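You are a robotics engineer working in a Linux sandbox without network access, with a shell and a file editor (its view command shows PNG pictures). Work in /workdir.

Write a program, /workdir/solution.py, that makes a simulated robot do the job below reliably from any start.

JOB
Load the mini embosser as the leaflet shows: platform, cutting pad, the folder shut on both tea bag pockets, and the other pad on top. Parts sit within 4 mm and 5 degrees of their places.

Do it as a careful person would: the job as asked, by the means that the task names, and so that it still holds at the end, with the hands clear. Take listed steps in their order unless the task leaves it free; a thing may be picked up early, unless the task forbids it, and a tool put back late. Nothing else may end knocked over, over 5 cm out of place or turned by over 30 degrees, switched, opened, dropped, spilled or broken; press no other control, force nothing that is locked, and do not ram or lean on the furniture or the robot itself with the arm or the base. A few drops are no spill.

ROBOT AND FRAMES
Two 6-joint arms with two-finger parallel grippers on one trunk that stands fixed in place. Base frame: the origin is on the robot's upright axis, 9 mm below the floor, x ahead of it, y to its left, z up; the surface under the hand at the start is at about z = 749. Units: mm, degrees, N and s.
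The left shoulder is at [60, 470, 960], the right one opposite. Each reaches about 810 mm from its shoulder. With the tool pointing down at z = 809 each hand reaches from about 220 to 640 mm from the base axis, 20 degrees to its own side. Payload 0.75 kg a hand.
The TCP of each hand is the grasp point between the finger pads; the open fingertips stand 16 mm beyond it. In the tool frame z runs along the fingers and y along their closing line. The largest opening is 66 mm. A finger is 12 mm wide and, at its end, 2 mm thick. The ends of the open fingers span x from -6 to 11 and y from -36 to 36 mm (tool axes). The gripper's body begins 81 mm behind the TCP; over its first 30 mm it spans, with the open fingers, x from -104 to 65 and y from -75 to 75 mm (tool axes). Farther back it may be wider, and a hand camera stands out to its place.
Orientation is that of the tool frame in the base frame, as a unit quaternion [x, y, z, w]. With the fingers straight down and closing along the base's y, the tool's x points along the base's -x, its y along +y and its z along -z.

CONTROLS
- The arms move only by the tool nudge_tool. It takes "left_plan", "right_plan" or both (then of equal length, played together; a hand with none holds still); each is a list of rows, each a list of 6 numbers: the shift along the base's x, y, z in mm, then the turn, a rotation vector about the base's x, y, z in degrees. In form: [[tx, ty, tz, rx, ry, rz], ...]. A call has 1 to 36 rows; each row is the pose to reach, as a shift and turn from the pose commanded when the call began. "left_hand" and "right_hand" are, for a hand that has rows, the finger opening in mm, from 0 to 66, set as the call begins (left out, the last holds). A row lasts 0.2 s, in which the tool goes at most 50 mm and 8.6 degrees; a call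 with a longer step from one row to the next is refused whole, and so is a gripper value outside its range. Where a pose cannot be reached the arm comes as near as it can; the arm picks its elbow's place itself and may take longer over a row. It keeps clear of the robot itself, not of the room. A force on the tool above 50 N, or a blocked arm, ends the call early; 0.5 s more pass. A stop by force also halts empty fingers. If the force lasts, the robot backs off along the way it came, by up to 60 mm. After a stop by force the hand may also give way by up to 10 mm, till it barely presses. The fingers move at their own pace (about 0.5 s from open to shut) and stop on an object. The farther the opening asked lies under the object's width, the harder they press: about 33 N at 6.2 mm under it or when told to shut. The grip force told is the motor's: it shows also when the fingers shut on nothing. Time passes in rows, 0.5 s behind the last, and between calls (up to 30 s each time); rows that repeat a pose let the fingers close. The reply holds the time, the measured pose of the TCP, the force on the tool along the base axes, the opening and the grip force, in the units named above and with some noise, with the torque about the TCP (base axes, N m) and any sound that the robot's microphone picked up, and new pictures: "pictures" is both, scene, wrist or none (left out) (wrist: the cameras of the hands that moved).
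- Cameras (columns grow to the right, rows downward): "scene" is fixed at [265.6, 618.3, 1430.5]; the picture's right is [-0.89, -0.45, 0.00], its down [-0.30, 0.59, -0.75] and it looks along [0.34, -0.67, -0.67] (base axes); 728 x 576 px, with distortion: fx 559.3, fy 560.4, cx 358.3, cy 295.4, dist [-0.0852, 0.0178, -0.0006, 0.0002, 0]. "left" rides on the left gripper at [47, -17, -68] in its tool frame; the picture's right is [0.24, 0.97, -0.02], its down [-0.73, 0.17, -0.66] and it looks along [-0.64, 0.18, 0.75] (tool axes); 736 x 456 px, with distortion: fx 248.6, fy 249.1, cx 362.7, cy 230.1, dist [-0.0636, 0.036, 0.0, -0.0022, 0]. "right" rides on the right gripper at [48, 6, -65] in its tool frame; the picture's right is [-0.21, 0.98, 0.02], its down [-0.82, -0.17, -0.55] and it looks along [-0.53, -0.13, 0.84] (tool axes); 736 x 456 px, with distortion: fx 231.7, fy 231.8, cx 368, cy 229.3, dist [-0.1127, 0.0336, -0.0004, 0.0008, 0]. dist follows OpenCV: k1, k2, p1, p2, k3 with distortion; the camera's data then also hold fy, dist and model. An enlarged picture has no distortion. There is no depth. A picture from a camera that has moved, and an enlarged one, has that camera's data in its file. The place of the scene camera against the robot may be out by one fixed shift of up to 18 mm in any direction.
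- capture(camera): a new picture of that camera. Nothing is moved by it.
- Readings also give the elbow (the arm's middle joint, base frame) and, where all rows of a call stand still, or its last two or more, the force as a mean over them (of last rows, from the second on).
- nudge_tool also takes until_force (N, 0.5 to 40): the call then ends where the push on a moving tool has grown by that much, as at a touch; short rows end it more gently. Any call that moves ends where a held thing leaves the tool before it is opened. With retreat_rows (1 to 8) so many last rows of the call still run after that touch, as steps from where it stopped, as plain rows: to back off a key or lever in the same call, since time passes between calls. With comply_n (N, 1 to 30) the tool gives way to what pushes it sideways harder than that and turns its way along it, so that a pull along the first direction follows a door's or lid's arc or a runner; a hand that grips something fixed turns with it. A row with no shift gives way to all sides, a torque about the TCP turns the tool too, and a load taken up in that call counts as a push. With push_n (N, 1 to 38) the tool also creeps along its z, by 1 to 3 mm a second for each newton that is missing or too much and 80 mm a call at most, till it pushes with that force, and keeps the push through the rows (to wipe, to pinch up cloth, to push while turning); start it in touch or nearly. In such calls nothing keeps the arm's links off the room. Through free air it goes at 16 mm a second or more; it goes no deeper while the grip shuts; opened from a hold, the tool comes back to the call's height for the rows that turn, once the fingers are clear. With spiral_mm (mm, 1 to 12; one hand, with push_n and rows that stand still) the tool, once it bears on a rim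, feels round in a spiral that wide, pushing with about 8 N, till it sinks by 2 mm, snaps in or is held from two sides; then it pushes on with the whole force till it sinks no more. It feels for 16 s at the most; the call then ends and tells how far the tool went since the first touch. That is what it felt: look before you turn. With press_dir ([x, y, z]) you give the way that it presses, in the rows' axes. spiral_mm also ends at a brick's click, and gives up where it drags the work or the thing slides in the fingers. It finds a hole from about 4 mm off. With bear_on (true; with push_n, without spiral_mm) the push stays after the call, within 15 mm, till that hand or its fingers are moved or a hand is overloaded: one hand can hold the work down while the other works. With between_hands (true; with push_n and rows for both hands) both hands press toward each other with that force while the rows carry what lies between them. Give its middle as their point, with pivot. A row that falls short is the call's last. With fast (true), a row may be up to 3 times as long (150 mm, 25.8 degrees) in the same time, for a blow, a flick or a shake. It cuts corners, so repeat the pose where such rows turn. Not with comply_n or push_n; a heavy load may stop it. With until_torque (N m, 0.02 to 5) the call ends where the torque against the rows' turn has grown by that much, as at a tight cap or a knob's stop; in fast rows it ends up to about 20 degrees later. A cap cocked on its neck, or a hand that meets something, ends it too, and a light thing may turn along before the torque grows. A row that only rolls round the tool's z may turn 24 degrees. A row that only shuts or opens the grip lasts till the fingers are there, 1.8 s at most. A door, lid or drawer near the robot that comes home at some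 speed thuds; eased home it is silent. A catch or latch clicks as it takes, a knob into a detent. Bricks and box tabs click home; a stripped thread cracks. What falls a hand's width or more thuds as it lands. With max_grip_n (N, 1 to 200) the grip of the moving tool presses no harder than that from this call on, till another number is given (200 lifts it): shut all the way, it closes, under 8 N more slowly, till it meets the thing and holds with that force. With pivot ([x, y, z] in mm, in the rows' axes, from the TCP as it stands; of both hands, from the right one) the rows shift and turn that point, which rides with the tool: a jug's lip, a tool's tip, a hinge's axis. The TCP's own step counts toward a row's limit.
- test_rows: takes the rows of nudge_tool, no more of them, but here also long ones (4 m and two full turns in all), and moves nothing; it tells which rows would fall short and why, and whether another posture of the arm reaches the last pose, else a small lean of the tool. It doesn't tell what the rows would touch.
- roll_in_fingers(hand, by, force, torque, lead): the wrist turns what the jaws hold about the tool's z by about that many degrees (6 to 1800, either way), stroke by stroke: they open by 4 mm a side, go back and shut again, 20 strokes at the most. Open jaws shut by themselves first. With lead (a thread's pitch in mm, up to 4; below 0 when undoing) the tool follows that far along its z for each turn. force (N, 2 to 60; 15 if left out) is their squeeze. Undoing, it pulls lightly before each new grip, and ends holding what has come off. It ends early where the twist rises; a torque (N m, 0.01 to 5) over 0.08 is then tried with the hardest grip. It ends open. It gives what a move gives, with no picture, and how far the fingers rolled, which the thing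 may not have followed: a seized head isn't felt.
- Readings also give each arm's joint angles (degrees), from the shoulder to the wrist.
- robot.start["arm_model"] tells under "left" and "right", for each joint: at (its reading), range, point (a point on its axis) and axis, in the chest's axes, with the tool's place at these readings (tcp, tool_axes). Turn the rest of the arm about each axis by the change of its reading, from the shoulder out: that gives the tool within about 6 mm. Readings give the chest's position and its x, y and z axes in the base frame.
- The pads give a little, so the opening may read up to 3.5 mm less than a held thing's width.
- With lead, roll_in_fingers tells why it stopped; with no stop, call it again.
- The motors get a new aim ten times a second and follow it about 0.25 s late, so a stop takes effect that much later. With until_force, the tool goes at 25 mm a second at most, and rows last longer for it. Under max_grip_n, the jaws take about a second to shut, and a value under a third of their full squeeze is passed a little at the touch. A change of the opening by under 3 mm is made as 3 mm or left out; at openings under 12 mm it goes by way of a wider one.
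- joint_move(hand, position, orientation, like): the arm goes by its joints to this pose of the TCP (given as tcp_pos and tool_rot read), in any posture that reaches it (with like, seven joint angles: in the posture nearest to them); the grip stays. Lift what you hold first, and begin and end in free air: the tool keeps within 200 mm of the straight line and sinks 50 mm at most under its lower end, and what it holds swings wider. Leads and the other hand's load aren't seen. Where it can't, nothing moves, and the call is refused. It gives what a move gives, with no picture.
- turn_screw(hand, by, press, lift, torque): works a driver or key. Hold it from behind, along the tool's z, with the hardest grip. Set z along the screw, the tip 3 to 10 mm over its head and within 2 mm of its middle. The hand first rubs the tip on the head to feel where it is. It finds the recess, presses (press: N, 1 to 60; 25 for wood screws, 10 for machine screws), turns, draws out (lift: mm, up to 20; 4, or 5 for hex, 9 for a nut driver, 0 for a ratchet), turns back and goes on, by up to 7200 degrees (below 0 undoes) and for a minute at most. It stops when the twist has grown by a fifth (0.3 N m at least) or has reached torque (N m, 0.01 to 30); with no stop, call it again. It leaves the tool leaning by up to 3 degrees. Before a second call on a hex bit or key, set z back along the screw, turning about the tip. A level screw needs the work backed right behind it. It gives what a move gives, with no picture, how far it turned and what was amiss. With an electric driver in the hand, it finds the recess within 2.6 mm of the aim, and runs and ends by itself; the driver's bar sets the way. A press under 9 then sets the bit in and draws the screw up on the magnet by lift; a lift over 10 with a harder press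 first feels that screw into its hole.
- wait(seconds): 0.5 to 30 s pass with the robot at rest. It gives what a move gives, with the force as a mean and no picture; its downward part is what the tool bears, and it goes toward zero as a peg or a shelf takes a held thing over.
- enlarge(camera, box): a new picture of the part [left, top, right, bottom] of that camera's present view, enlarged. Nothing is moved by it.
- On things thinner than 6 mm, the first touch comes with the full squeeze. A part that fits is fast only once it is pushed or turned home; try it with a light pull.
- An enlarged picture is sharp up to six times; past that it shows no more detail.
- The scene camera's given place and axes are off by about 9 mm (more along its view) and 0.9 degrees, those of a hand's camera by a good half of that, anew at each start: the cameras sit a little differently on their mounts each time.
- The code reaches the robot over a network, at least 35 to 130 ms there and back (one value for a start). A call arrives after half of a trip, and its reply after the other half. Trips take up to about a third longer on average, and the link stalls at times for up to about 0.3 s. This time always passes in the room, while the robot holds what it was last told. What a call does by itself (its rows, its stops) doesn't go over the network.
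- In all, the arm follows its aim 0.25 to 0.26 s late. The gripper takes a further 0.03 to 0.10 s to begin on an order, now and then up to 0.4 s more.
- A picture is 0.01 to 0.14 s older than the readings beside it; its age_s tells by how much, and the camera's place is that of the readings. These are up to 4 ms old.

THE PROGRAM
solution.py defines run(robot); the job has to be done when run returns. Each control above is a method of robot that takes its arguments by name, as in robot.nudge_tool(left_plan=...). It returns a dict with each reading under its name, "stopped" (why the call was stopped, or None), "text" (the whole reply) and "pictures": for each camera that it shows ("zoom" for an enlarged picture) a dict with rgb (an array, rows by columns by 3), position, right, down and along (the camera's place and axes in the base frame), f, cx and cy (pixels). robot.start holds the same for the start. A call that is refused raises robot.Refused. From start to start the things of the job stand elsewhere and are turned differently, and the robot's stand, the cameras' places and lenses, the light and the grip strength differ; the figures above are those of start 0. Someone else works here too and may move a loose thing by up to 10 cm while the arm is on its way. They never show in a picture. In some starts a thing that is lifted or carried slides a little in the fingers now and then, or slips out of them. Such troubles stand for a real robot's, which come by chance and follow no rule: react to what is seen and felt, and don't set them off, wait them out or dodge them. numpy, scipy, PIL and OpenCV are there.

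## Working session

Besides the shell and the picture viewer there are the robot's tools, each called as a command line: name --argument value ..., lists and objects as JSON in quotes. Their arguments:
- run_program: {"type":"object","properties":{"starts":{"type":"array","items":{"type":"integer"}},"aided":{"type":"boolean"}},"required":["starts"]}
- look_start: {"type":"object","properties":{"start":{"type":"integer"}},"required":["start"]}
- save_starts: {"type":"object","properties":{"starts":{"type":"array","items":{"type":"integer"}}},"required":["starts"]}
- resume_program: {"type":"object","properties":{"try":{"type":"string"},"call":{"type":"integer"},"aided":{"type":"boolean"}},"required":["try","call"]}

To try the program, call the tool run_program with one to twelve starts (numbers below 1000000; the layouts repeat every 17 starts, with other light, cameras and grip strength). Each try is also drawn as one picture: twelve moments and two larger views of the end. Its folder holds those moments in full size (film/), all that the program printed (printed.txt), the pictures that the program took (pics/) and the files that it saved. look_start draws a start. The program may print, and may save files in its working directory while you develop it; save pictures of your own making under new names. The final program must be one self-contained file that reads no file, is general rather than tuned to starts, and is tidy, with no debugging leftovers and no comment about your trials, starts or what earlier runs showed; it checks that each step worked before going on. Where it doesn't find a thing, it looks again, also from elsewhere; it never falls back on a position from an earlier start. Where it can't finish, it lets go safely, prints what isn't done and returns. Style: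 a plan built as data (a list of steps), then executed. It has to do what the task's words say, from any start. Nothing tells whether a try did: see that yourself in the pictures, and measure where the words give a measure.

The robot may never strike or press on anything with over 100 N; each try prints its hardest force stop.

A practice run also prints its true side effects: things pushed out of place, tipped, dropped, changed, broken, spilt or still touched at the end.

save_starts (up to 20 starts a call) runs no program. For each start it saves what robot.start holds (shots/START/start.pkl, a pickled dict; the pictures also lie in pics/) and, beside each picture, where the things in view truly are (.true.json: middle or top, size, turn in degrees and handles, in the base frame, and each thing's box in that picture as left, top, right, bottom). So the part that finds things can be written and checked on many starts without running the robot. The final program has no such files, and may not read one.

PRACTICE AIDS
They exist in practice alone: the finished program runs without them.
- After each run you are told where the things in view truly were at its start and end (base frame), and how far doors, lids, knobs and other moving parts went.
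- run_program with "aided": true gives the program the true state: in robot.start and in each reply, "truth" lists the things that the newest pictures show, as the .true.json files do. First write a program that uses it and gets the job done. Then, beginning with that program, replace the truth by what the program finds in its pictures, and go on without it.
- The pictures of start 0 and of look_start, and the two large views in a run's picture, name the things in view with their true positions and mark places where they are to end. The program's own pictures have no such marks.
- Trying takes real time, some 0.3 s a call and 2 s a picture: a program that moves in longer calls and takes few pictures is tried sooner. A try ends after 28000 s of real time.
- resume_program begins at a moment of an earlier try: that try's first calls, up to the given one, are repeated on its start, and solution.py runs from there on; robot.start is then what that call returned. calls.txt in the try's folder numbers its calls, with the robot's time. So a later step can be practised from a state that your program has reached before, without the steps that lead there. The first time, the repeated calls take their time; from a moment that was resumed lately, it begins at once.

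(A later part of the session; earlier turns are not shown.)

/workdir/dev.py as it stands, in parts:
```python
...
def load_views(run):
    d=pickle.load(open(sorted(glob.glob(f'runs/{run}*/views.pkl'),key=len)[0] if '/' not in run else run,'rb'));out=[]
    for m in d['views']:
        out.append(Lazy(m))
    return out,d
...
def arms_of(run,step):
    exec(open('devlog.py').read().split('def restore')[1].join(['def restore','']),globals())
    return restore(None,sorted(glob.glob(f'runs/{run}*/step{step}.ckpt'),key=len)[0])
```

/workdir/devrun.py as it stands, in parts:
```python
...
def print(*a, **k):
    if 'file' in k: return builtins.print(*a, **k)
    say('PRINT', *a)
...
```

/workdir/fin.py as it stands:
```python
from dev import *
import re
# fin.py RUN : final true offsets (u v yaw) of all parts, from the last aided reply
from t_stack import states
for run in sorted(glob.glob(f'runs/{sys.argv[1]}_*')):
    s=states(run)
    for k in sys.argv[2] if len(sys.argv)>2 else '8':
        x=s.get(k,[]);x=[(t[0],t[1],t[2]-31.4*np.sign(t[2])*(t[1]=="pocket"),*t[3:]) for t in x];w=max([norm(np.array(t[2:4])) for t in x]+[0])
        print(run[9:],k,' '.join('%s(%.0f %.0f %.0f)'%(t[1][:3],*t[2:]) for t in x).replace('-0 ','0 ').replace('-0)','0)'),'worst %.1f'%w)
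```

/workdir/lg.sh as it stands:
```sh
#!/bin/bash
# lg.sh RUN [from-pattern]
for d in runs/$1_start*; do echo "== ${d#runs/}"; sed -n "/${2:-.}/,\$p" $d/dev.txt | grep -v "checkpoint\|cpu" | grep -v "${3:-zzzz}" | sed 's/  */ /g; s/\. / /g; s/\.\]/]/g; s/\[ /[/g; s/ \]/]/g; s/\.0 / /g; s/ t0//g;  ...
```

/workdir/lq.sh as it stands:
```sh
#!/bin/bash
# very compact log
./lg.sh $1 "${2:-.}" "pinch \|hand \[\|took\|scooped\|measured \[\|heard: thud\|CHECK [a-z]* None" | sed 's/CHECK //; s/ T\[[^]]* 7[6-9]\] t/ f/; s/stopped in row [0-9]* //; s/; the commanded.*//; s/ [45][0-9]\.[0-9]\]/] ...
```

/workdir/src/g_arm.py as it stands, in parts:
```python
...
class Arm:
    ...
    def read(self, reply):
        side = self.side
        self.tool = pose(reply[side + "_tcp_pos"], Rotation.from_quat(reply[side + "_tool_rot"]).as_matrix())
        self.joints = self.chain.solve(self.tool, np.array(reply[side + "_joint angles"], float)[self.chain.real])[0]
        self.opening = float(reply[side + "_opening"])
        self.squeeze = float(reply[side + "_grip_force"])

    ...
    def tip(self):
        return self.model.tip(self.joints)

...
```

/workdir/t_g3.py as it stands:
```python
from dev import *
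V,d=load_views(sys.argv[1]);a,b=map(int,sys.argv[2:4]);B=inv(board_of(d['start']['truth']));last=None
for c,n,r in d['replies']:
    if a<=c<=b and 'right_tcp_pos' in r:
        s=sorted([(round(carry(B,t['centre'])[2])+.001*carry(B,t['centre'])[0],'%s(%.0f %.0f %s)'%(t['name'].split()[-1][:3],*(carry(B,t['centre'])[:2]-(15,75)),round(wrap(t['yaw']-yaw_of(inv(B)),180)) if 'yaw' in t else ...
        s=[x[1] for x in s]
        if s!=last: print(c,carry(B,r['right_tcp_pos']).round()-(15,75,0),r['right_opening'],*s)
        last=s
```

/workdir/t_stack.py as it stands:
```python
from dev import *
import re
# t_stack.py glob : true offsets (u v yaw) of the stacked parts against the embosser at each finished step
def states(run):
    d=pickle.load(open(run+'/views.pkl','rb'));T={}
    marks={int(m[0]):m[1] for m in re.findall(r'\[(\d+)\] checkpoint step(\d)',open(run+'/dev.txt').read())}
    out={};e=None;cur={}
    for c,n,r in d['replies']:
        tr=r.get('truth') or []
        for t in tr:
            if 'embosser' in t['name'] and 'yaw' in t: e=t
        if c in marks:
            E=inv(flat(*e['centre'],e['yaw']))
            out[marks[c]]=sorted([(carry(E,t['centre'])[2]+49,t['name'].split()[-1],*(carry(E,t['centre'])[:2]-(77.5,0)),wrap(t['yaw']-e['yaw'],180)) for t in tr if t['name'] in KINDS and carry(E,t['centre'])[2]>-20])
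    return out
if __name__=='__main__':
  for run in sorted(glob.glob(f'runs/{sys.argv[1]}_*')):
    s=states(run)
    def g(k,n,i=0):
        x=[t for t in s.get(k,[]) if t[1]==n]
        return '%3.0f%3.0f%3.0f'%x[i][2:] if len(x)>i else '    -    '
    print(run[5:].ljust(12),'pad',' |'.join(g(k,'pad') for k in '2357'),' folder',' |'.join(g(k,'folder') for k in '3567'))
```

run_program --starts '[114,116,118,119,120,121,122,123,124,125,126,129]' --aided true

```text
start 114: the program ran to its end; ended at 498 s after 225 calls; force stops 0; side effects: none; picture: runs/093_start114/film.png
truly, at the start (base frame, mm): mini platform middle [595.0, -225.0, 763.0], turned 81.0 degrees; mini cutting pad middle [506.0, -286.0, 768.0], turned -86.0 degrees; mini embossing folder middle [349.0, 158.0, 769.0], turned -85.0 degrees; small tea bag pocket middle [368.0, -1.0, 767.0], turned -80.0 degrees; small tea bag pocket middle [378.0, -116.0, 767.0], turned -88.0 degrees; mini cutting pad middle [403.0, -294.0, 768.0], turned -84.0 degrees; mini folder flap middle [405.0, 162.0, 769.0], turned to 180.0 degrees (shut 0.0, open 180.0); mini crank middle [530.0, 29.0, 822.0], turned to -0.0 degrees (shut 0.0, open 360.0); mini embosser middle [554.0, 2.0, 805.0], turned -85.0 degrees; mini roller middle [552.0, 24.0, 775.0], turned to -0.0 degrees (shut 0.0, open 360.0); grey project board middle [484.0, -67.0, 756.0], turned -85.0 degrees
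truly, at the end (base frame, mm): mini platform middle [561.0, -76.0, 793.0], turned -85.0 degrees; mini cutting pad middle [561.0, -74.0, 801.0], turned -86.0 degrees; mini embossing folder middle [560.0, -76.0, 804.0], turned -85.0 degrees; small tea bag pocket middle [559.0, -43.0, 806.0], turned -85.0 degrees; small tea bag pocket middle [565.0, -106.0, 806.0], turned -88.0 degrees; mini cutting pad middle [561.0, -75.0, 810.0], turned -85.0 degrees; mini folder flap middle [560.0, -76.0, 807.0], turned to -0.0 degrees (shut 0.0, open 180.0); grey project board middle [484.0, -67.0, 756.0], turned -85.0 degrees; mini crank middle [530.0, 29.0, 822.0], turned to -0.2 degrees (shut 0.0, open 360.0); mini embosser middle [554.0, 2.0, 805.0], turned -85.0 degrees; mini roller middle [552.0, 24.0, 775.0], turned to -0.2 degrees (shut 0.0, open 360.0); leaflet middle [787.0, -2.0, 877.0], turned -80.0 degrees
truly, parts that move: mini folder flap turns from 0 (shut) to 180 (open) degrees: 180 at the start, -0 to 180 on the way, -0 at the end; mini crank turns from 0 (shut) to 360 (open) degrees: -0 at the start, -0.2 to -0 on the way, -0.2 at the end; mini roller turns from 0 (shut) to 360 (open) degrees: -0 at the start, -0.2 to -0 on the way, -0.2 at the end

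start 116: the program ran to its end; ended at 522 s after 234 calls; force stops 0; side effects: none; picture: runs/093_start116/film.png
truly, at the start (base frame, mm): mini platform middle [557.0, -350.0, 751.0], turned 80.0 degrees; mini cutting pad middle [452.0, -316.0, 756.0], turned -97.0 degrees; mini embossing folder middle [378.0, 143.0, 757.0], turned 99.0 degrees; small tea bag pocket middle [370.0, -11.0, 755.0], turned -91.0 degrees; small tea bag pocket middle [358.0, -126.0, 755.0], turned -99.0 degrees; mini cutting pad middle [350.0, -306.0, 756.0], turned -95.0 degrees; mini folder flap middle [322.0, 134.0, 757.0], turned to 180.0 degrees (shut 0.0, open 180.0); mini crank middle [535.0, -11.0, 810.0], turned to -0.0 degrees (shut 0.0, open 360.0); mini embosser middle [553.0, -43.0, 793.0], turned -96.0 degrees; mini roller middle [555.0, -20.0, 763.0], turned to -0.0 degrees (shut 0.0, open 360.0); grey project board middle [472.0, -97.0, 744.0], turned -96.0 degrees; leaflet middle [757.0, -172.0, 865.0], turned -98.0 degrees
truly, at the end (base frame, mm): mini platform middle [546.0, -120.0, 781.0], turned -96.0 degrees; mini cutting pad middle [545.0, -120.0, 798.0], turned -96.0 degrees; mini embossing folder middle [547.0, -120.0, 792.0], turned -97.0 degrees; small tea bag pocket middle [544.0, -150.0, 793.0], turned -94.0 degrees; small tea bag pocket middle [550.0, -90.0, 793.0], turned -97.0 degrees; mini cutting pad middle [546.0, -120.0, 789.0], turned -96.0 degrees; mini folder flap middle [547.0, -120.0, 795.0], turned to -0.0 degrees (shut 0.0, open 180.0); grey project board middle [472.0, -97.0, 744.0], turned -96.0 degrees; mini crank middle [535.0, -11.0, 810.0], turned to -0.2 degrees (shut 0.0, open 360.0); mini embosser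 middle [553.0, -42.0, 793.0], turned -96.0 degrees; leaflet middle [757.0, -172.0, 865.0], turned -98.0 degrees
truly, parts that move: mini folder flap turns from 0 (shut) to 180 (open) degrees: 180 at the start, -0 to 180 on the way, -0 at the end; mini crank turns from 0 (shut) to 360 (open) degrees: -0 at the start, -0.2 to -0 on the way, -0.2 at the end; mini roller turns from 0 (shut) to 360 (open) degrees: -0 at the start, -0.2 to -0 on the way, -0.2 at the end

start 118: the program ran to its end; ended at 292 s after 73 calls; force stops 0; side effects: none; picture: runs/093_start118/film.png
truly, at the start (base frame, mm): mini platform middle [385.0, -124.0, 761.0], turned 94.0 degrees; mini cutting pad middle [414.0, -296.0, 765.0], turned -91.0 degrees; mini embossing folder middle [298.0, 160.0, 767.0], turned -93.0 degrees; small tea bag pocket middle [301.0, -1.0, 764.0], turned -85.0 degrees; small tea bag pocket middle [301.0, -116.0, 764.0], turned -93.0 degrees; mini cutting pad middle [311.0, -296.0, 765.0], turned -89.0 degrees; mini crank middle [464.0, 16.0, 820.0], turned to -0.0 degrees (shut 0.0, open 360.0); mini folder flap middle [355.0, 157.0, 767.0], turned to 180.0 degrees (shut 0.0, open 180.0); grey project board middle [411.0, -76.0, 754.0], turned -90.0 degrees; mini embosser middle [486.0, -13.0, 803.0], turned -90.0 degrees; mini roller middle [486.0, 9.0, 773.0], turned to -0.0 degrees (shut 0.0, open 360.0); leaflet middle [701.0, -3.0, 874.0], turned -87.0 degrees
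truly, at the end (base frame, mm): mini platform middle [385.0, -124.0, 761.0], turned 94.0 degrees; mini cutting pad middle [414.0, -296.0, 765.0], turned -91.0 degrees; mini embossing folder middle [298.0, 160.0, 767.0], turned -93.0 degrees; small tea bag pocket middle [301.0, -1.0, 764.0], turned -85.0 degrees; small tea bag pocket middle [301.0, -116.0, 764.0], turned -93.0 degrees; mini cutting pad middle [311.0, -296.0, 765.0], turned -89.0 degrees; mini folder flap middle [355.0, 157.0, 767.0], turned to 180.0 degrees (shut 0.0, open 180.0); grey project board middle [411.0, -76.0, 754.0], turned -90.0 degrees; mini crank middle [464.0, 16.0, 820.0], turned to -0.0 degrees (shut 0.0, open 360.0); mini embosser middle [486.0, -13.0, 803.0], turned -90.0 degrees; leaflet middle [701.0, -3.0, 874.0], turned -87.0 degrees
truly, parts that move: mini crank turns from 0 (shut) to 360 (open) degrees: -0 at the start, -0 to -0 on the way, -0 at the end; mini folder flap turns from 0 (shut) to 180 (open) degrees: 180 at the start, 180 to 180 on the way, 180 at the end; mini roller turns from 0 (shut) to 360 (open) degrees: -0 at the start, -0 to -0 on the way, -0 at the end

start 119: the program ran to its end; ended at 583 s after 249 calls; force stops 0; side effects: none; picture: runs/093_start119/film.png
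truly, at the start (base frame, mm): mini platform middle [603.0, -328.0, 768.0], turned 96.0 degrees; mini cutting pad middle [505.0, -263.0, 772.0], turned -89.0 degrees; mini embossing folder middle [374.0, 188.0, 774.0], turned 93.0 degrees; small tea bag pocket middle [384.0, 29.0, 771.0], turned -83.0 degrees; small tea bag pocket middle [387.0, -86.0, 771.0], turned -91.0 degrees; mini cutting pad middle [402.0, -266.0, 772.0], turned -88.0 degrees; mini folder flap middle [317.0, 185.0, 774.0], turned to 180.0 degrees (shut 0.0, open 180.0); mini crank middle [548.0, 50.0, 827.0], turned to -0.0 degrees (shut 0.0, open 360.0); grey project board middle [496.0, -43.0, 761.0], turned -88.0 degrees; mini embosser middle [570.0, 21.0, 810.0], turned -88.0 degrees; mini roller middle [569.0, 44.0, 780.0], turned to -0.0 degrees (shut 0.0, open 360.0)
truly, at the end (base frame, mm): mini platform middle [572.0, -56.0, 798.0], turned -88.0 degrees; mini cutting pad middle [572.0, -56.0, 806.0], turned -89.0 degrees; mini embossing folder middle [570.0, -55.0, 808.0], turned -88.0 degrees; small tea bag pocket middle [569.0, -22.0, 810.0], turned -86.0 degrees; small tea bag pocket middle [571.0, -85.0, 810.0], turned -87.0 degrees; mini cutting pad middle [571.0, -57.0, 815.0], turned -89.0 degrees; mini folder flap middle [570.0, -55.0, 812.0], turned to -0.0 degrees (shut 0.0, open 180.0); grey project board middle [496.0, -43.0, 761.0], turned -88.0 degrees; mini crank middle [548.0, 50.0, 827.0], turned to -0.3 degrees (shut 0.0, open 360.0); mini embosser middle [570.0, 21.0, 810.0], turned -88.0 degrees; mini roller middle [569.0, 44.0, 780.0], turned to -0.3 degrees (shut 0.0, open 360.0)
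truly, parts that move: mini folder flap turns from 0 (shut) to 180 (open) degrees: 180 at the start, -0 to 180 on the way, -0 at the end; mini crank turns from 0 (shut) to 360 (open) degrees: -0 at the start, -0.3 to -0 on the way, -0.3 at the end; mini roller turns from 0 (shut) to 360 (open) degrees: -0 at the start, -0.3 to -0 on the way, -0.3 at the end

start 120: the program ran to its end; ended at 540 s after 226 calls; force stops 0; side effects: none; picture: runs/093_start120/film.png
truly, at the start (base frame, mm): mini platform middle [488.0, -397.0, 752.0], turned -93.0 degrees; mini cutting pad middle [387.0, -361.0, 757.0], turned -94.0 degrees; mini embossing folder middle [292.0, 102.0, 758.0], turned -89.0 degrees; small tea bag pocket middle [291.0, -60.0, 756.0], turned -88.0 degrees; small tea bag pocket middle [284.0, -175.0, 756.0], turned -96.0 degrees; mini cutting pad middle [284.0, -355.0, 757.0], turned -92.0 degrees; mini crank middle [455.0, -53.0, 811.0], turned to -0.0 degrees (shut 0.0, open 360.0); mini folder flap middle [349.0, 103.0, 758.0], turned to 180.0 degrees (shut 0.0, open 180.0); mini embosser middle [475.0, -83.0, 794.0], turned -93.0 degrees; mini roller middle [476.0, -61.0, 764.0], turned to -0.0 degrees (shut 0.0, open 360.0); grey project board middle [396.0, -141.0, 745.0], turned -93.0 degrees; leaflet middle [700.0, -87.0, 866.0], turned -103.0 degrees
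truly, at the end (base frame, mm): mini platform middle [471.0, -160.0, 782.0], turned -93.0 degrees; mini cutting pad middle [470.0, -160.0, 790.0], turned -93.0 degrees; mini embossing folder middle [469.0, -161.0, 793.0], turned -93.0 degrees; small tea bag pocket middle [472.0, -130.0, 794.0], turned -92.0 degrees; small tea bag pocket middle [467.0, -193.0, 794.0], turned -91.0 degrees; mini cutting pad middle [470.0, -160.0, 799.0], turned -93.0 degrees; mini folder flap middle [469.0, -161.0, 796.0], turned to -0.0 degrees (shut 0.0, open 180.0); grey project board middle [396.0, -141.0, 745.0], turned -93.0 degrees; mini crank middle [455.0, -53.0, 811.0], turned to -0.2 degrees (shut 0.0, open 360.0); mini embosser middle [475.0, -83.0, 794.0], turned -93.0 degrees; mini roller middle [476.0, -61.0, 764.0], turned to -0.2 degrees (shut 0.0, open 360.0)
truly, parts that move: mini crank turns from 0 (shut) to 360 (open) degrees: -0 at the start, -0.2 to -0 on the way, -0.2 at the end; mini folder flap turns from 0 (shut) to 180 (open) degrees: 180 at the start, -0 to 180 on the way, -0 at the end; mini roller turns from 0 (shut) to 360 (open) degrees: -0 at the start, -0.2 to -0 on the way, -0.2 at the end

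start 121: the program ran to its end; ended at 550 s after 242 calls; force stops 0; side effects: none; picture: runs/093_start121/film.png
truly, at the start (base frame, mm): mini platform middle [612.0, -231.0, 758.0], turned 86.0 degrees; mini cutting pad middle [499.0, -276.0, 763.0], turned -84.0 degrees; mini embossing folder middle [332.0, 167.0, 764.0], turned 94.0 degrees; small tea bag pocket middle [353.0, 5.0, 762.0], turned -78.0 degrees; small tea bag pocket middle [366.0, -110.0, 762.0], turned -86.0 degrees; mini cutting pad middle [397.0, -287.0, 763.0], turned -82.0 degrees; mini folder flap middle [275.0, 163.0, 764.0], turned to 180.0 degrees (shut 0.0, open 180.0); mini crank middle [514.0, 40.0, 818.0], turned to -0.0 degrees (shut 0.0, open 360.0); grey project board middle [471.0, -57.0, 751.0], turned -83.0 degrees; mini embosser middle [538.0, 13.0, 800.0], turned -83.0 degrees; mini roller middle [536.0, 36.0, 771.0], turned to -0.0 degrees (shut 0.0, open 360.0)
truly, at the end (base frame, mm): mini platform middle [546.0, -64.0, 788.0], turned -83.0 degrees; mini cutting pad middle [545.0, -64.0, 805.0], turned -83.0 degrees; mini embossing folder middle [547.0, -63.0, 799.0], turned -85.0 degrees; small tea bag pocket middle [550.0, -93.0, 801.0], turned -82.0 degrees; small tea bag pocket middle [544.0, -30.0, 801.0], turned -85.0 degrees; mini cutting pad middle [546.0, -63.0, 796.0], turned -83.0 degrees; mini folder flap middle [547.0, -63.0, 803.0], turned to -0.0 degrees (shut 0.0, open 180.0); grey project board middle [471.0, -57.0, 751.0], turned -83.0 degrees; mini crank middle [514.0, 40.0, 818.0], turned to -0.2 degrees (shut 0.0, open 360.0); mini embosser middle [538.0, 13.0, 800.0], turned -83.0 degrees; mini roller middle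 [536.0, 36.0, 771.0], turned to -0.2 degrees (shut 0.0, open 360.0); leaflet middle [745.0, -4.0, 872.0], turned -81.0 degrees
truly, parts that move: mini folder flap turns from 0 (shut) to 180 (open) degrees: 180 at the start, -0 to 180 on the way, -0 at the end; mini crank turns from 0 (shut) to 360 (open) degrees: -0 at the start, -0.2 to -0 on the way, -0.2 at the end; mini roller turns from 0 (shut) to 360 (open) degrees: -0 at the start, -0.2 to -0 on the way, -0.2 at the end

start 122: the program ran to its end; ended at 620 s after 261 calls; force stops 0; side effects: none; picture: runs/093_start122/film.png
truly, at the start (base frame, mm): mini platform middle [568.0, -313.0, 755.0], turned 99.0 degrees; mini cutting pad middle [479.0, -321.0, 760.0], turned -88.0 degrees; mini embossing folder middle [339.0, 125.0, 761.0], turned 92.0 degrees; small tea bag pocket middle [349.0, -33.0, 759.0], turned -82.0 degrees; small tea bag pocket middle [356.0, -147.0, 759.0], turned -90.0 degrees; mini cutting pad middle [376.0, -327.0, 760.0], turned -86.0 degrees; mini folder flap middle [282.0, 123.0, 761.0], turned to 180.0 degrees (shut 0.0, open 180.0); mini crank middle [512.0, -6.0, 814.0], turned to -0.0 degrees (shut 0.0, open 360.0); mini embosser middle [535.0, -34.0, 797.0], turned -87.0 degrees; mini roller middle [533.0, -12.0, 767.0], turned to -0.0 degrees (shut 0.0, open 360.0); grey project board middle [463.0, -101.0, 748.0], turned -87.0 degrees
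truly, at the end (base frame, mm): mini platform middle [540.0, -112.0, 785.0], turned -87.0 degrees; mini cutting pad middle [538.0, -112.0, 793.0], turned -85.0 degrees; mini embossing folder middle [538.0, -112.0, 796.0], turned -86.0 degrees; small tea bag pocket middle [537.0, -79.0, 797.0], turned -86.0 degrees; small tea bag pocket middle [540.0, -143.0, 797.0], turned -86.0 degrees; mini cutting pad middle [537.0, -113.0, 802.0], turned -86.0 degrees; mini folder flap middle [538.0, -112.0, 799.0], turned to -0.0 degrees (shut 0.0, open 180.0); grey project board middle [463.0, -101.0, 748.0], turned -87.0 degrees; mini crank middle [512.0, -6.0, 814.0], turned to -0.2 degrees (shut 0.0, open 360.0); mini embosser middle [535.0, -34.0, 797.0], turned -87.0 degrees; mini roller middle [533.0, -12.0, 767.0], turned to -0.2 degrees (shut 0.0, open 360.0)
truly, parts that move: mini folder flap turns from 0 (shut) to 180 (open) degrees: 180 at the start, -0 to 180 on the way, -0 at the end; mini crank turns from 0 (shut) to 360 (open) degrees: -0 at the start, -0.2 to -0 on the way, -0.2 at the end; mini roller turns from 0 (shut) to 360 (open) degrees: -0 at the start, -0.2 to -0 on the way, -0.2 at the end

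start 123: the program ran to its end; ended at 622 s after 276 calls; force stops 0; side effects: none; picture: runs/093_start123/film.png
truly, at the start (base frame, mm): mini platform middle [594.0, -383.0, 761.0], turned -80.0 degrees; mini cutting pad middle [471.0, -317.0, 766.0], turned -90.0 degrees; mini embossing folder middle [346.0, 137.0, 767.0], turned 103.0 degrees; small tea bag pocket middle [352.0, -24.0, 765.0], turned -84.0 degrees; small tea bag pocket middle [354.0, -139.0, 765.0], turned -92.0 degrees; mini cutting pad middle [368.0, -319.0, 766.0], turned -88.0 degrees; mini folder flap middle [291.0, 124.0, 767.0], turned to 180.0 degrees (shut 0.0, open 180.0); mini crank middle [515.0, -4.0, 820.0], turned to -0.0 degrees (shut 0.0, open 360.0); mini embosser middle [537.0, -33.0, 803.0], turned -89.0 degrees; grey project board middle [463.0, -97.0, 754.0], turned -89.0 degrees
truly, at the end (base frame, mm): mini platform middle [539.0, -110.0, 791.0], turned -89.0 degrees; mini cutting pad middle [539.0, -110.0, 799.0], turned -89.0 degrees; mini embossing folder middle [539.0, -111.0, 802.0], turned -89.0 degrees; small tea bag pocket middle [539.0, -79.0, 803.0], turned -87.0 degrees; small tea bag pocket middle [540.0, -141.0, 803.0], turned -88.0 degrees; mini cutting pad middle [539.0, -111.0, 808.0], turned -89.0 degrees; mini folder flap middle [539.0, -111.0, 805.0], turned to -0.0 degrees (shut 0.0, open 180.0); grey project board middle [463.0, -97.0, 754.0], turned -89.0 degrees; mini crank middle [515.0, -4.0, 820.0], turned to -0.2 degrees (shut 0.0, open 360.0); mini embosser middle [537.0, -33.0, 803.0], turned -89.0 degrees; leaflet middle [769.0, -89.0, 875.0], turned -96.0 degrees
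truly, parts that move: mini folder flap turns from 0 (shut) to 180 (open) degrees: 180 at the start, -0 to 180 on the way, -0 at the end; mini crank turns from 0 (shut) to 360 (open) degrees: -0 at the start, -0.2 to -0 on the way, -0.2 at the end; mini roller turns from 0 (shut) to 360 (open) degrees: -0 at the start, -0.2 to -0 on the way, -0.2 at the end

start 124: the program ran to its end; ended at 456 s after 188 calls; force stops 0; side effects: none; picture: runs/093_start124/film.png
truly, at the start (base frame, mm): mini platform middle [443.0, -326.0, 750.0], turned -95.0 degrees; mini cutting pad middle [364.0, -317.0, 754.0], turned -93.0 degrees; mini embossing folder middle [259.0, 142.0, 756.0], turned -92.0 degrees; small tea bag pocket middle [260.0, -19.0, 753.0], turned -87.0 degrees; small tea bag pocket middle [256.0, -133.0, 753.0], turned -95.0 degrees; mini cutting pad middle [261.0, -314.0, 754.0], turned -91.0 degrees; mini crank middle [425.0, -7.0, 809.0], turned to -0.0 degrees (shut 0.0, open 360.0); mini folder flap middle [316.0, 140.0, 756.0], turned to 180.0 degrees (shut 0.0, open 180.0); mini embosser middle [445.0, -37.0, 792.0], turned -92.0 degrees; mini roller middle [445.0, -14.0, 762.0], turned to -0.0 degrees (shut 0.0, open 360.0); grey project board middle [368.0, -97.0, 743.0], turned -92.0 degrees; leaflet middle [664.0, -144.0, 863.0], turned -90.0 degrees
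truly, at the end (base frame, mm): mini platform middle [442.0, -115.0, 780.0], turned -91.0 degrees; mini cutting pad middle [442.0, -115.0, 788.0], turned -92.0 degrees; mini embossing folder middle [443.0, -113.0, 790.0], turned -92.0 degrees; small tea bag pocket middle [444.0, -81.0, 792.0], turned -90.0 degrees; small tea bag pocket middle [443.0, -144.0, 792.0], turned -95.0 degrees; mini cutting pad middle [442.0, -115.0, 797.0], turned -92.0 degrees; mini folder flap middle [443.0, -113.0, 794.0], turned to -0.0 degrees (shut 0.0, open 180.0); grey project board middle [368.0, -97.0, 743.0], turned -92.0 degrees; mini crank middle [425.0, -7.0, 809.0], turned to -0.1 degrees (shut 0.0, open 360.0); mini embosser middle [445.0, -37.0, 792.0], turned -92.0 degrees; mini roller middle [445.0, -14.0, 762.0], turned to -0.1 degrees (shut 0.0, open 360.0); leaflet middle [664.0, -144.0, 863.0], turned -90.0 degrees
truly, parts that move: mini crank turns from 0 (shut) to 360 (open) degrees: -0 at the start, -0.1 to -0 on the way, -0.1 at the end; mini folder flap turns from 0 (shut) to 180 (open) degrees: 180 at the start, -0 to 180 on the way, -0 at the end; mini roller turns from 0 (shut) to 360 (open) degrees: -0 at the start, -0.1 to -0 on the way, -0.1 at the end

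start 125: the program ran to its end; ended at 538 s after 242 calls; force stops 0; side effects: none; picture: runs/093_start125/film.png
truly, at the start (base frame, mm): mini platform middle [502.0, -410.0, 758.0], turned 81.0 degrees; mini cutting pad middle [417.0, -393.0, 763.0], turned -97.0 degrees; mini embossing folder middle [351.0, 73.0, 764.0], turned 84.0 degrees; small tea bag pocket middle [336.0, -88.0, 762.0], turned -91.0 degrees; small tea bag pocket middle [324.0, -202.0, 762.0], turned -99.0 degrees; mini cutting pad middle [315.0, -382.0, 763.0], turned -95.0 degrees; mini folder flap middle [295.0, 78.0, 764.0], turned to 180.0 degrees (shut 0.0, open 180.0); mini crank middle [501.0, -88.0, 817.0], turned to -0.0 degrees (shut 0.0, open 360.0); mini embosser middle [518.0, -120.0, 800.0], turned -96.0 degrees; mini roller middle [521.0, -97.0, 770.0], turned to -0.0 degrees (shut 0.0, open 360.0); grey project board middle [437.0, -174.0, 751.0], turned -96.0 degrees
truly, at the end (base frame, mm): mini platform middle [510.0, -196.0, 788.0], turned -96.0 degrees; mini cutting pad middle [509.0, -198.0, 796.0], turned -96.0 degrees; mini embossing folder middle [511.0, -196.0, 799.0], turned -96.0 degrees; small tea bag pocket middle [515.0, -164.0, 800.0], turned -97.0 degrees; small tea bag pocket middle [507.0, -225.0, 800.0], turned -95.0 degrees; mini cutting pad middle [510.0, -199.0, 805.0], turned -96.0 degrees; mini folder flap middle [511.0, -196.0, 802.0], turned to -0.0 degrees (shut 0.0, open 180.0); grey project board middle [437.0, -174.0, 751.0], turned -96.0 degrees; mini crank middle [501.0, -88.0, 817.0], turned to -0.2 degrees (shut 0.0, open 360.0); mini embosser middle [518.0, -120.0, 800.0], turned -96.0 degrees
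truly, parts that move: mini folder flap turns from 0 (shut) to 180 (open) degrees: 180 at the start, -0 to 180 on the way, -0 at the end; mini crank turns from 0 (shut) to 360 (open) degrees: -0 at the start, -0.2 to -0 on the way, -0.2 at the end; mini roller turns from 0 (shut) to 360 (open) degrees: -0 at the start, -0.2 to -0 on the way, -0.2 at the end

start 126: the program ran to its end; ended at 556 s after 242 calls; force stops 0; side effects: none; picture: runs/093_start126/film.png
truly, at the start (base frame, mm): mini platform middle [566.0, -318.0, 758.0], turned 80.0 degrees; mini cutting pad middle [480.0, -308.0, 763.0], turned -93.0 degrees; mini embossing folder middle [379.0, 148.0, 765.0], turned 91.0 degrees; small tea bag pocket middle [378.0, -9.0, 762.0], turned -87.0 degrees; small tea bag pocket middle [374.0, -124.0, 762.0], turned -95.0 degrees; mini cutting pad middle [377.0, -304.0, 763.0], turned -91.0 degrees; mini folder flap middle [322.0, 147.0, 765.0], turned to 180.0 degrees (shut 0.0, open 180.0); mini crank middle [543.0, 2.0, 818.0], turned to -0.0 degrees (shut 0.0, open 360.0); mini embosser middle [563.0, -28.0, 800.0], turned -92.0 degrees; mini roller middle [563.0, -6.0, 771.0], turned to -0.0 degrees (shut 0.0, open 360.0); grey project board middle [485.0, -88.0, 751.0], turned -92.0 degrees
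truly, at the end (base frame, mm): mini platform middle [558.0, -106.0, 788.0], turned -92.0 degrees; mini cutting pad middle [558.0, -107.0, 796.0], turned -92.0 degrees; mini embossing folder middle [559.0, -107.0, 799.0], turned -92.0 degrees; small tea bag pocket middle [561.0, -75.0, 801.0], turned -91.0 degrees; small tea bag pocket middle [557.0, -137.0, 801.0], turned -90.0 degrees; mini cutting pad middle [560.0, -105.0, 805.0], turned -92.0 degrees; mini folder flap middle [559.0, -107.0, 803.0], turned to -0.0 degrees (shut 0.0, open 180.0); grey project board middle [485.0, -88.0, 751.0], turned -92.0 degrees; mini crank middle [543.0, 2.0, 818.0], turned to -0.2 degrees (shut 0.0, open 360.0); mini embosser middle [563.0, -28.0, 800.0], turned -92.0 degrees; mini roller middle [563.0, -6.0, 771.0], turned to -0.2 degrees (shut 0.0, open 360.0)
truly, parts that move: mini folder flap turns from 0 (shut) to 180 (open) degrees: 180 at the start, -0 to 180 on the way, -0 at the end; mini crank turns from 0 (shut) to 360 (open) degrees: -0 at the start, -0.2 to -0 on the way, -0.2 at the end; mini roller turns from 0 (shut) to 360 (open) degrees: -0 at the start, -0.2 to -0 on the way, -0.2 at the end

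start 129: the program ran to its end; ended at 794 s after 356 calls; force stops 0; side effects: none; picture: runs/093_start129/film.png
truly, at the start (base frame, mm): mini platform middle [619.0, -229.0, 758.0], turned 84.0 degrees; mini cutting pad middle [526.0, -232.0, 763.0], turned -86.0 degrees; mini embossing folder middle [374.0, 211.0, 765.0], turned 86.0 degrees; small tea bag pocket middle [389.0, 53.0, 762.0], turned -80.0 degrees; small tea bag pocket middle [398.0, -62.0, 762.0], turned -88.0 degrees; mini cutting pad middle [423.0, -241.0, 763.0], turned -84.0 degrees; mini folder flap middle [317.0, 215.0, 765.0], turned to 180.0 degrees (shut 0.0, open 180.0); mini crank middle [551.0, 83.0, 818.0], turned to -0.0 degrees (shut 0.0, open 360.0); grey project board middle [505.0, -13.0, 751.0], turned -85.0 degrees; mini embosser middle [574.0, 55.0, 800.0], turned -85.0 degrees; mini roller middle [572.0, 78.0, 771.0], turned to -0.0 degrees (shut 0.0, open 360.0)
truly, at the end (base frame, mm): mini platform middle [581.0, -22.0, 788.0], turned -86.0 degrees; mini cutting pad middle [592.0, -20.0, 796.0], turned -93.0 degrees; mini embossing folder middle [576.0, -20.0, 799.0], turned -75.0 degrees; small tea bag pocket middle [528.0, 14.0, 801.0], turned -87.0 degrees; small tea bag pocket middle [544.0, -48.0, 801.0], turned -80.0 degrees; mini cutting pad middle [424.0, -240.0, 763.0], turned -84.0 degrees; mini folder flap middle [576.0, -20.0, 803.0], turned to -0.0 degrees (shut 0.0, open 180.0); grey project board middle [505.0, -13.0, 751.0], turned -85.0 degrees; mini crank middle [551.0, 83.0, 818.0], turned to -0.6 degrees (shut 0.0, open 360.0); mini embosser middle [574.0, 56.0, 800.0], turned -85.0 degrees; mini roller middle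 [573.0, 78.0, 771.0], turned to -0.6 degrees (shut 0.0, open 360.0); leaflet middle [787.0, 131.0, 872.0], turned -89.0 degrees
truly, parts that move: mini folder flap turns from 0 (shut) to 180 (open) degrees: 180 at the start, -0 to 180 on the way, -0 at the end; mini crank turns from 0 (shut) to 360 (open) degrees: -0 at the start, -0.6 to -0 on the way, -0.6 at the end; mini roller turns from 0 (shut) to 360 (open) degrees: -0 at the start, -0.6 to -0 on the way, -0.6 at the end
```

```bash
cd /workdir && cp -r src bak/src093; python3 fin.py 093 8; grep -h "PRINT\|Traceback" runs/093*/dev.txt | cut -c1-150
```

```text
start114 8 pla(1 0 0) pad(-1 0 -1) fol(1 -1 0) poc(-1 1 0) poc(0 2 -3) pad(0 0 0) worst 1.6
start116 8 pla(1 1 0) pad(1 1 0) fol(1 2 -1) poc(2 2 -1) poc(-1 2 2) pad(1 0 0) worst 2.8
start118 8  worst 0.0
start119 8 pla(0 -1 0) pad(0 -1 -1) fol(-2 -3 0) poc(-3 -3 2) poc(-3 -3 1) pad(0 -2 -1) worst 4.0
start120 8 pla(0 0 0) pad(0 -1 0) fol(1 -2 0) poc(1 -1 1) poc(1 -2 2) pad(0 -1 0) worst 2.6
start121 8 pla(0 -1 0) pad(-1 -1 0) fol(-1 0 -2) poc(-3 1 -2) poc(-2 -1 1) pad(0 -2 0) worst 2.8
start122 8 pla(1 1 0) pad(1 -1 2) fol(1 -1 1) poc(-1 0 1) poc(0 -1 1) pad(1 -2 1) worst 2.6
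start123 8 pla(0 1 0) pad(0 1 0) fol(1 1 0) poc(0 1 2) poc(-1 1 1) pad(1 1 0) worst 1.4
start124 8 pla(1 0 1) pad(1 0 0) fol(-1 1 0) poc(-2 1 2) poc(-2 2 -3) pad(1 0 0) worst 2.6
start125 8 pla(-1 0 0) pad(1 -1 0) fol(-1 1 0) poc(-2 2 -1) poc(-3 0 1) pad(2 0 0) worst 3.3
start126 8 pla(1 -2 0) pad(2 -2 0) fol(2 -1 0) poc(1 0 1) poc(0 -2 2) pad(0 0 0) worst 2.8
start129 8  worst 0.0
[39] PRINT the platform on the embosser's bed: no platform is to be seen
[64] PRINT the platform on the embosser's bed: no platform is to be seen
[72] PRINT Stopped, as it did not work in several attempts. Not done: the platform on the embosser's bed; a cutting pad on the platform; the open fold
[196] PRINT the other pad on top: the right arm did not get there: stopped in row 6 (right hand): the held thing left the tool; the commanded pose is 
[38] PRINT the platform on the embosser's bed: the platform is no longer where it was
[42] PRINT the platform on the embosser's bed: the right arm did not get there: stopped in row 6 (right hand): the held thing left the tool; the comma
[223] PRINT the other pad on top: the right arm did not get there: stopped in row 7 (right hand): the held thing left the tool; the commanded pose is 
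[244] PRINT the other pad on top: the fingers do not hold the cutting pad
[64] PRINT the platform on the embosser's bed: the right arm did not get there: stopped in row 6 (right hand): the held thing left the tool; the comma
[355] PRINT Stopped, as the pockets no longer show in the folder. Not done: the pockets trimmed to their places; the other pad on top.
```

```bash
cd /workdir; ./lq.sh 093 | grep "start119\|start129" | cut -c1-1800; python3 t_g3.py 093_start129 215 356 | cut -c1-130 | tail -60
```

```text
== 093_start119|[27] slid [-235.1 -124.4 14.7] -178.1 [-4] T[-239 -84 13] -178 |[75] platform [14.6 74.9] 0.3 T[16 76] 0 |[95] pad [13.5 75.5] -0.8 T[16 75] -1 |[143] folder [14.6 75.5] 0 T[16 76] 0 f 91.1 |[162] pocket [-17.9 75.1] 2 T[-17 76] 1 f 91.1 |[189] pocket [45.2 74.7] 0.9 T[46 74] 1 f 91.1 |[189] straightened [-0.4 -0.2 0] [-1.5 0.1 2] [-1.2 -0.3 0.9]|[202] shut folder [14 75.9] -1.2 T[15 76] -1 |[216] shut folder [13.2 76] -1.4 T[15 76] -1 |[216] misfit [0 1.3 -1.3] 0.91 0.73|[223] pushed -44 -2.0|[225] misfit [0 0.1 0.4] 0.45 0.46|[248] pad [15.5 74.5] 0 T[17 74] -1 T[15 74] 0 |
== 093_start129|[28] slid [-233.9 -118.9 13.9] 170.9 [-4 26] T[-239 -89 14] 171 |[85] platform [15.9 74.5] 0.2 T[17 75] 0 |[111] pad [14.5 76] 0.8 T[16 75] 0 |[165] folder [16.7 72.1] 0.4 T[16 72] 0 f 89.5 |[174] pushed 44 2.8|[182] pushed -44 3.3|[184] folder [18.8 71.1] -2.9 T[19 71] -4 f 89.5 |[192] pushed 44 5.8|[206] pushed -44 2.0|[208] folder [18.4 75.8] -0.4 T[19 74] -1 f 89.5 |[222] slid|[226] folder [17.6 75.8] 0 T[17 74] 0 f 89.5 |[249] pocket [-16.2 75] -4.5 T[-16 75] -5 f 89.5 |[271] pocket [49.8 71.2] -3.7 T[50 70] -4 f 89.5 |[271] straightened [2.6 0.1 0] [0.2 0 -4.5] [3.4 -3.8 -3.7]|[284] shut folder [18.1 76.9] 0.3 T[19 75] -2 |[299] shut folder [17.1 77.7] -0.2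 T[18 75] -2 |[299] misfit [1.4 0.9 -3.3] 1.29 0.63|[306] pushed in -1.2|[318] pushed 44 1.5|[320] misfit [0 -1.6 9.8] 2.97 2.38|[335] slid|[339] misfit [0.3 -3.4 8.8] 2.66 1.06|[344] pushed 44 -3.4|[353] pushed -44 8.1|[355] P the pockets trimmed to their places; the other pad on top.|
215 [ 4. -3. 64.] 12.0 pad(1 -0 0) fol(4 -0 -1) fla(3 30 89.5)
216 [ 3. -2. 63.] 12.0 pad(-0 0 0) fol(3 1 -1) fla(3 31 89.5)
217 [ 1. -2. 63.] 12.0 pad(-2 1 0) fol(1 1 -1) fla(1 31 89.5)
218 [-1. -4. 63.] 12.0 pad(-2 1 0) fol(-0 0 0) fla(0 30 89.5)
219 [ 0. -5. 63.] 12.0 pad(-2 1 0) fol(1 -0 0) fla(0 29 89.5)
220 [ 1. -5. 63.] 12.0 pad(-2 1 0) fol(1 -1 0) fla(2 29 89.5)
221 [ 1. -5. 63.] 12.0 pad(-1 1 0) fol(2 -1 0) fla(2 29 89.5)
222 [  4. -16.  87.] 12.0 pad(-1 1 0) fol(2 -1 0) fla(3 29 89.5)
237 [   1. -114.   79.] 42.4 pad(-1 1 0) fol(2 -1 0) poc(-7 -111 0) fla(3 29 89.5)
238 [-18. -13.  77.] 42.4 pad(-1 1 0) fol(2 -1 0) poc(-23 -9 -2) fla(3 29 89.5)
239 [-23. -13.  79.] 42.4 pad(-1 1 0) fol(2 -1 0) fla(3 29 89.5) poc(-29 -9 -2)
241 [-26. -11.  74.] 42.4 pad(-1 1 0) fol(2 -1 0) poc(-31 -6 -3) fla(3 29 89.5)
242 [-25. -14.  72.] 42.4 pad(-1 1 0) fol(2 -1 0) poc(-31 -10 -2) fla(3 29 89.5)
243 [-24. -12.  72.] 42.4 pad(-1 1 0) fol(2 -1 0) poc(-30 -7 -2) fla(3 29 89.5)
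244 [-24. -12.  72.] 42.4 pad(-1 1 0) fol(2 -1 0) poc(-29 -8 -2) fla(3 29 89.5)
245 [-25. -12.  74.] 42.4 pad(-1 1 0) fol(2 -1 0) poc(-30 -8 -2) fla(3 29 89.5)
246 [-26. -12.  75.] 46.4 pad(-1 1 0) fol(2 -1 0) poc(-31 -0 -5) fla(3 29 89.5)
260 [  66. -115.   79.] 42.4 pad(-1 1 0) fol(2 -1 0) poc(-31 -0 -5) fla(3 29 89.5) poc(58 -112 -1)
261 [ 41. -17.  74.] 42.4 pad(-1 1 0) fol(2 -1 0) poc(-31 -0 -5) poc(36 -14 -3) fla(3 29 89.5)
262 [ 37. -12.  81.] 42.4 pad(-1 1 0) fol(2 -1 0) poc(-31 -0 -5) fla(3 29 89.5) poc(33 -9 -3)
263 [ 35. -14.  81.] 42.4 pad(-1 1 0) fol(2 -1 0) poc(-31 -0 -5) fla(3 29 89.5) poc(31 -11 -3)
265 [ 35. -15.  72.] 42.4 pad(-1 1 0) fol(2 -1 0) poc(-31 -0 -5) poc(31 -12 -3) fla(3 29 89.5)
266 [ 36. -13.  72.] 42.4 pad(-1 1 0) fol(2 -1 0) poc(-31 -0 -5) poc(31 -10 -3) fla(3 29 89.5)
267 [ 35. -15.  72.] 42.4 pad(-1 1 0) fol(2 -1 0) poc(-31 -0 -5) poc(31 -12 -3) fla(3 29 89.5)
268 [ 37. -15.  71.] 47.2 pad(-1 1 0) fol(2 -1 0) poc(-31 -0 -5) poc(34 -2 -4) fla(3 29 89.5)
269 [ 45. -30.  98.] 47.2 pad(-0 0 0) fol(4 -3 0) poc(-29 -3 -5) poc(35 -5 -4) fla(4 27 89.5)
278 [-11. -27.  77.] 16.0 pad(-0 0 0) fol(4 -2 -1) poc(-29 -2 -5) poc(35 -4 -5) fla(4 1 20.2)
279 [-11. -29.  74.] 16.0 pad(-0 0 0) fol(4 -1 0) poc(-29 -1 -5) poc(35 -3 -4) fla(5 -0 16.3)
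280 [-12. -27.  74.] 16.0 pad(-0 0 0) fol(4 -0 -2) poc(-29 2 -6) poc(35 -2 -6) fla(4 2 15.7)
281 [-12. -45.  74.] 16.0 pad(-0 0 0) fol(4 -0 -2) poc(-29 2 -7) poc(35 -2 -6) fla(4 -0 -0.0)
289 [38. -2. 51.] 65.6 pad(-1 1 0) fol(3 1 -2) poc(-30 3 -6) poc(34 -1 -5) fla(3 1 -0.0)
295 [37. -5. 52.] 59.6 pad(-1 0 -1) fol(3 1 -2) poc(-30 3 -7) poc(34 -1 -6) fla(3 1 -0.0)
296 [37. -5. 51.] 65.6 pad(-1 0 -1) fol(3 -0 -2) poc(-30 3 -7) poc(34 -2 -6) fla(3 -0 -0.0)
304 [79. -3. 58.] 0.0 pad(-2 2 -3) fol(0 -5 2) poc(-33 -5 -3) poc(31 -6 0) fla(0 -5 -0.0)
311 [51. -4. 72.] 65.6 pad(-2 2 -3) fol(-1 -4 2) poc(-34 -4 -3) poc(30 -5 0) fla(-1 -4 -0.0)
312 [51. -4. 71.] 65.6 pad(-2 2 -3) fol(-1 -4 2) poc(-35 -4 -3) poc(29 -5 0) fla(-1 -4 -0.0)
313 [50. -8. 65.] 65.6 pad(-3 2 -3) fol(-5 -12 9) poc(-38 -9 3) poc(25 -3 7) fla(-5 -12 -0.0)
314 [52. -6. 63.] 65.6 pad(-3 2 -3) fol(-5 -12 9) poc(-38 -9 3) poc(25 -3 8) fla(-5 -12 -0.0)
315 [50. -4. 69.] 65.6 pad(-3 2 -3) fol(-6 -10 10) poc(-39 -9 5) poc(24 -0 10) fla(-6 -10 -0.0)
316 [50. -1. 68.] 65.6 pad(-3 2 -3) fol(-7 -8 12) poc(-40 -8 7) poc(23 3 12) fla(-7 -8 -0.0)
332 [ 3.  0. 67.] 12.0 pad(-3 2 -3) fol(-5 -9 12) poc(-38 -9 7) poc(24 3 12) fla(-5 -9 -0.0)
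333 [ 5. -1. 67.] 12.0 pad(-2 2 -3) fol(-3 -10 12) poc(-36 -9 7) poc(27 2 12) fla(-3 -10 -0.0)
334 [ 7. -2. 67.] 12.0 pad(-2 2 -3) fol(-1 -10 12) poc(-35 -10 7) poc(28 2 12) fla(-1 -10 -0.0)
335 [ 11. -13.  89.] 12.0 pad(-2 2 -3) fol(-1 -11 12) poc(-34 -10 7) poc(29 0 12) fla(-1 -11 -0.0)
342 [ 56. -12.  50.] 66.0 pad(-1 -1 -6) fol(-2 -15 9) poc(-35 -12 3) poc(28 -6 9) fla(-2 -15 -0.0)
343 [55. -3. 56.] 66.0 pad(-2 0 -5) fol(-2 -13 10) poc(-36 -12 5) poc(27 -2 10) fla(-2 -13 -0.0)
344 [63. -4. 76.] 66.0 pad(-2 0 -4) fol(-2 -13 10) poc(-36 -12 5) poc(27 -2 11) fla(-2 -13 -0.0)
349 [-34. -17.  69.] 66.0 pad(-2 0 -5) poc(-37 -23 4) fol(-2 -15 9) poc(26 -20 9) fla(-2 -17 -0.0)
350 [-34. -14.  71.] 66.0 poc(-39 -48 2) poc(24 -46 3) pad(-1 3 -6) fol(-1 -12 8) fla(-2 -13 -0.0)
351 [-33.   0.  73.] 66.0 poc(-40 -45 -5) pad(-0 11 -8) poc(22 -38 2) fol(-1 -2 7) fla(-1 -3 -0.0)
352 [-34. -14.  72.] 66.0 pad(-0 11 -8) poc(-41 -48 -4) poc(22 -39 3) fol(-2 -4 8) fla(-2 -5 -0.0)
353 [-26. -14.  98.] 66.0 pad(-0 11 -8) fol(-2 -5 10) poc(-40 -50 -2) poc(23 -39 5) fla(-2 -5 -0.0)
```

```bash
cd /workdir && python3 - <<'E'
from dev import *
V,d=load_views('093_start129')
L,R=arms_of('093_start129',7)
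print(R.servo.T)
for c,n,r in d['replies']:
    if 300<=c<=318 or 240<=c<=246:
        R.read(r);print(c,(R.tip[:3,3]-(15,75,0)).round(1),R.joints.round(2),r['right_force'])
E
sed -n 300,318p runs/093_start129/calls.txt | cut -c1-260; cat src/e_kin.py | sed -n 1,60p | grep -A12 "def sag"
```

```text
[[ 0.1  -0.99  1.46 -0.11 -0.97  0.27]
 [ 0.19  1.05  0.21  0.2   0.1   0.08]
 [ 0.01  0.02 -0.08 -0.09 -0.03  0.11]]
300 673.7 s nudge_tool
301 674.8 s nudge_tool
302 676.6 s nudge_tool
303 677.8 s nudge_tool
304 679.5 s nudge_tool
305 680.9 s nudge_tool
306 682.5 s nudge_tool
307 684.3 s nudge_tool
308 686.7 s nudge_tool
309 688.0 s nudge_tool
310 689.0 s nudge_tool
311 691.2 s nudge_tool
312 692.2 s nudge_tool
313 693.2 s nudge_tool
314 694.2 s nudge_tool
315 695.4 s nudge_tool
316 697.0 s nudge_tool
317 698.8 s nudge_tool
318 700.3 s nudge_tool
    def sag(self, joints):
        """By how much the joints' commands have to lead to bear the arm's weight."""
        tool, points, axes = self.links(joints)
        weights = np.array([points[1] + points[2], points[2] + points[4], points[4] + tool[:3, 3]]) / 2
        moment = [np.cross(weights[first:] - points[joint], (0, 0, -1)).sum(0) @ axes[joint]
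                  for joint, first in ((1, 0), (2, 1))]
        return np.array([0, -.0011 * moment[0] - .55, -.0021 * moment[1] + .4, 0, .5, 0])

    def solve(self, goal, joints):
        """Joint angles for a pose, starting from the given ones, and by how much they miss it."""
        scale = np.array([1, 1, 1, 3, 3, 3.0])
        for _ in range(40):
            tool, slope = self.jacobian(joints)Traceback (most recent call last):
  File "<stdin>", line 7, in <module>
  File "src/g_arm.py", line 61, in read
    self.tool = pose(reply[side + "_tcp_pos"], Rotation.from_quat(reply[side + "_tool_rot"]).as_matrix())
                     ~~~~~^^^^^^^^^^^^^^^^^^^
KeyError: 'right_tcp_pos'
```

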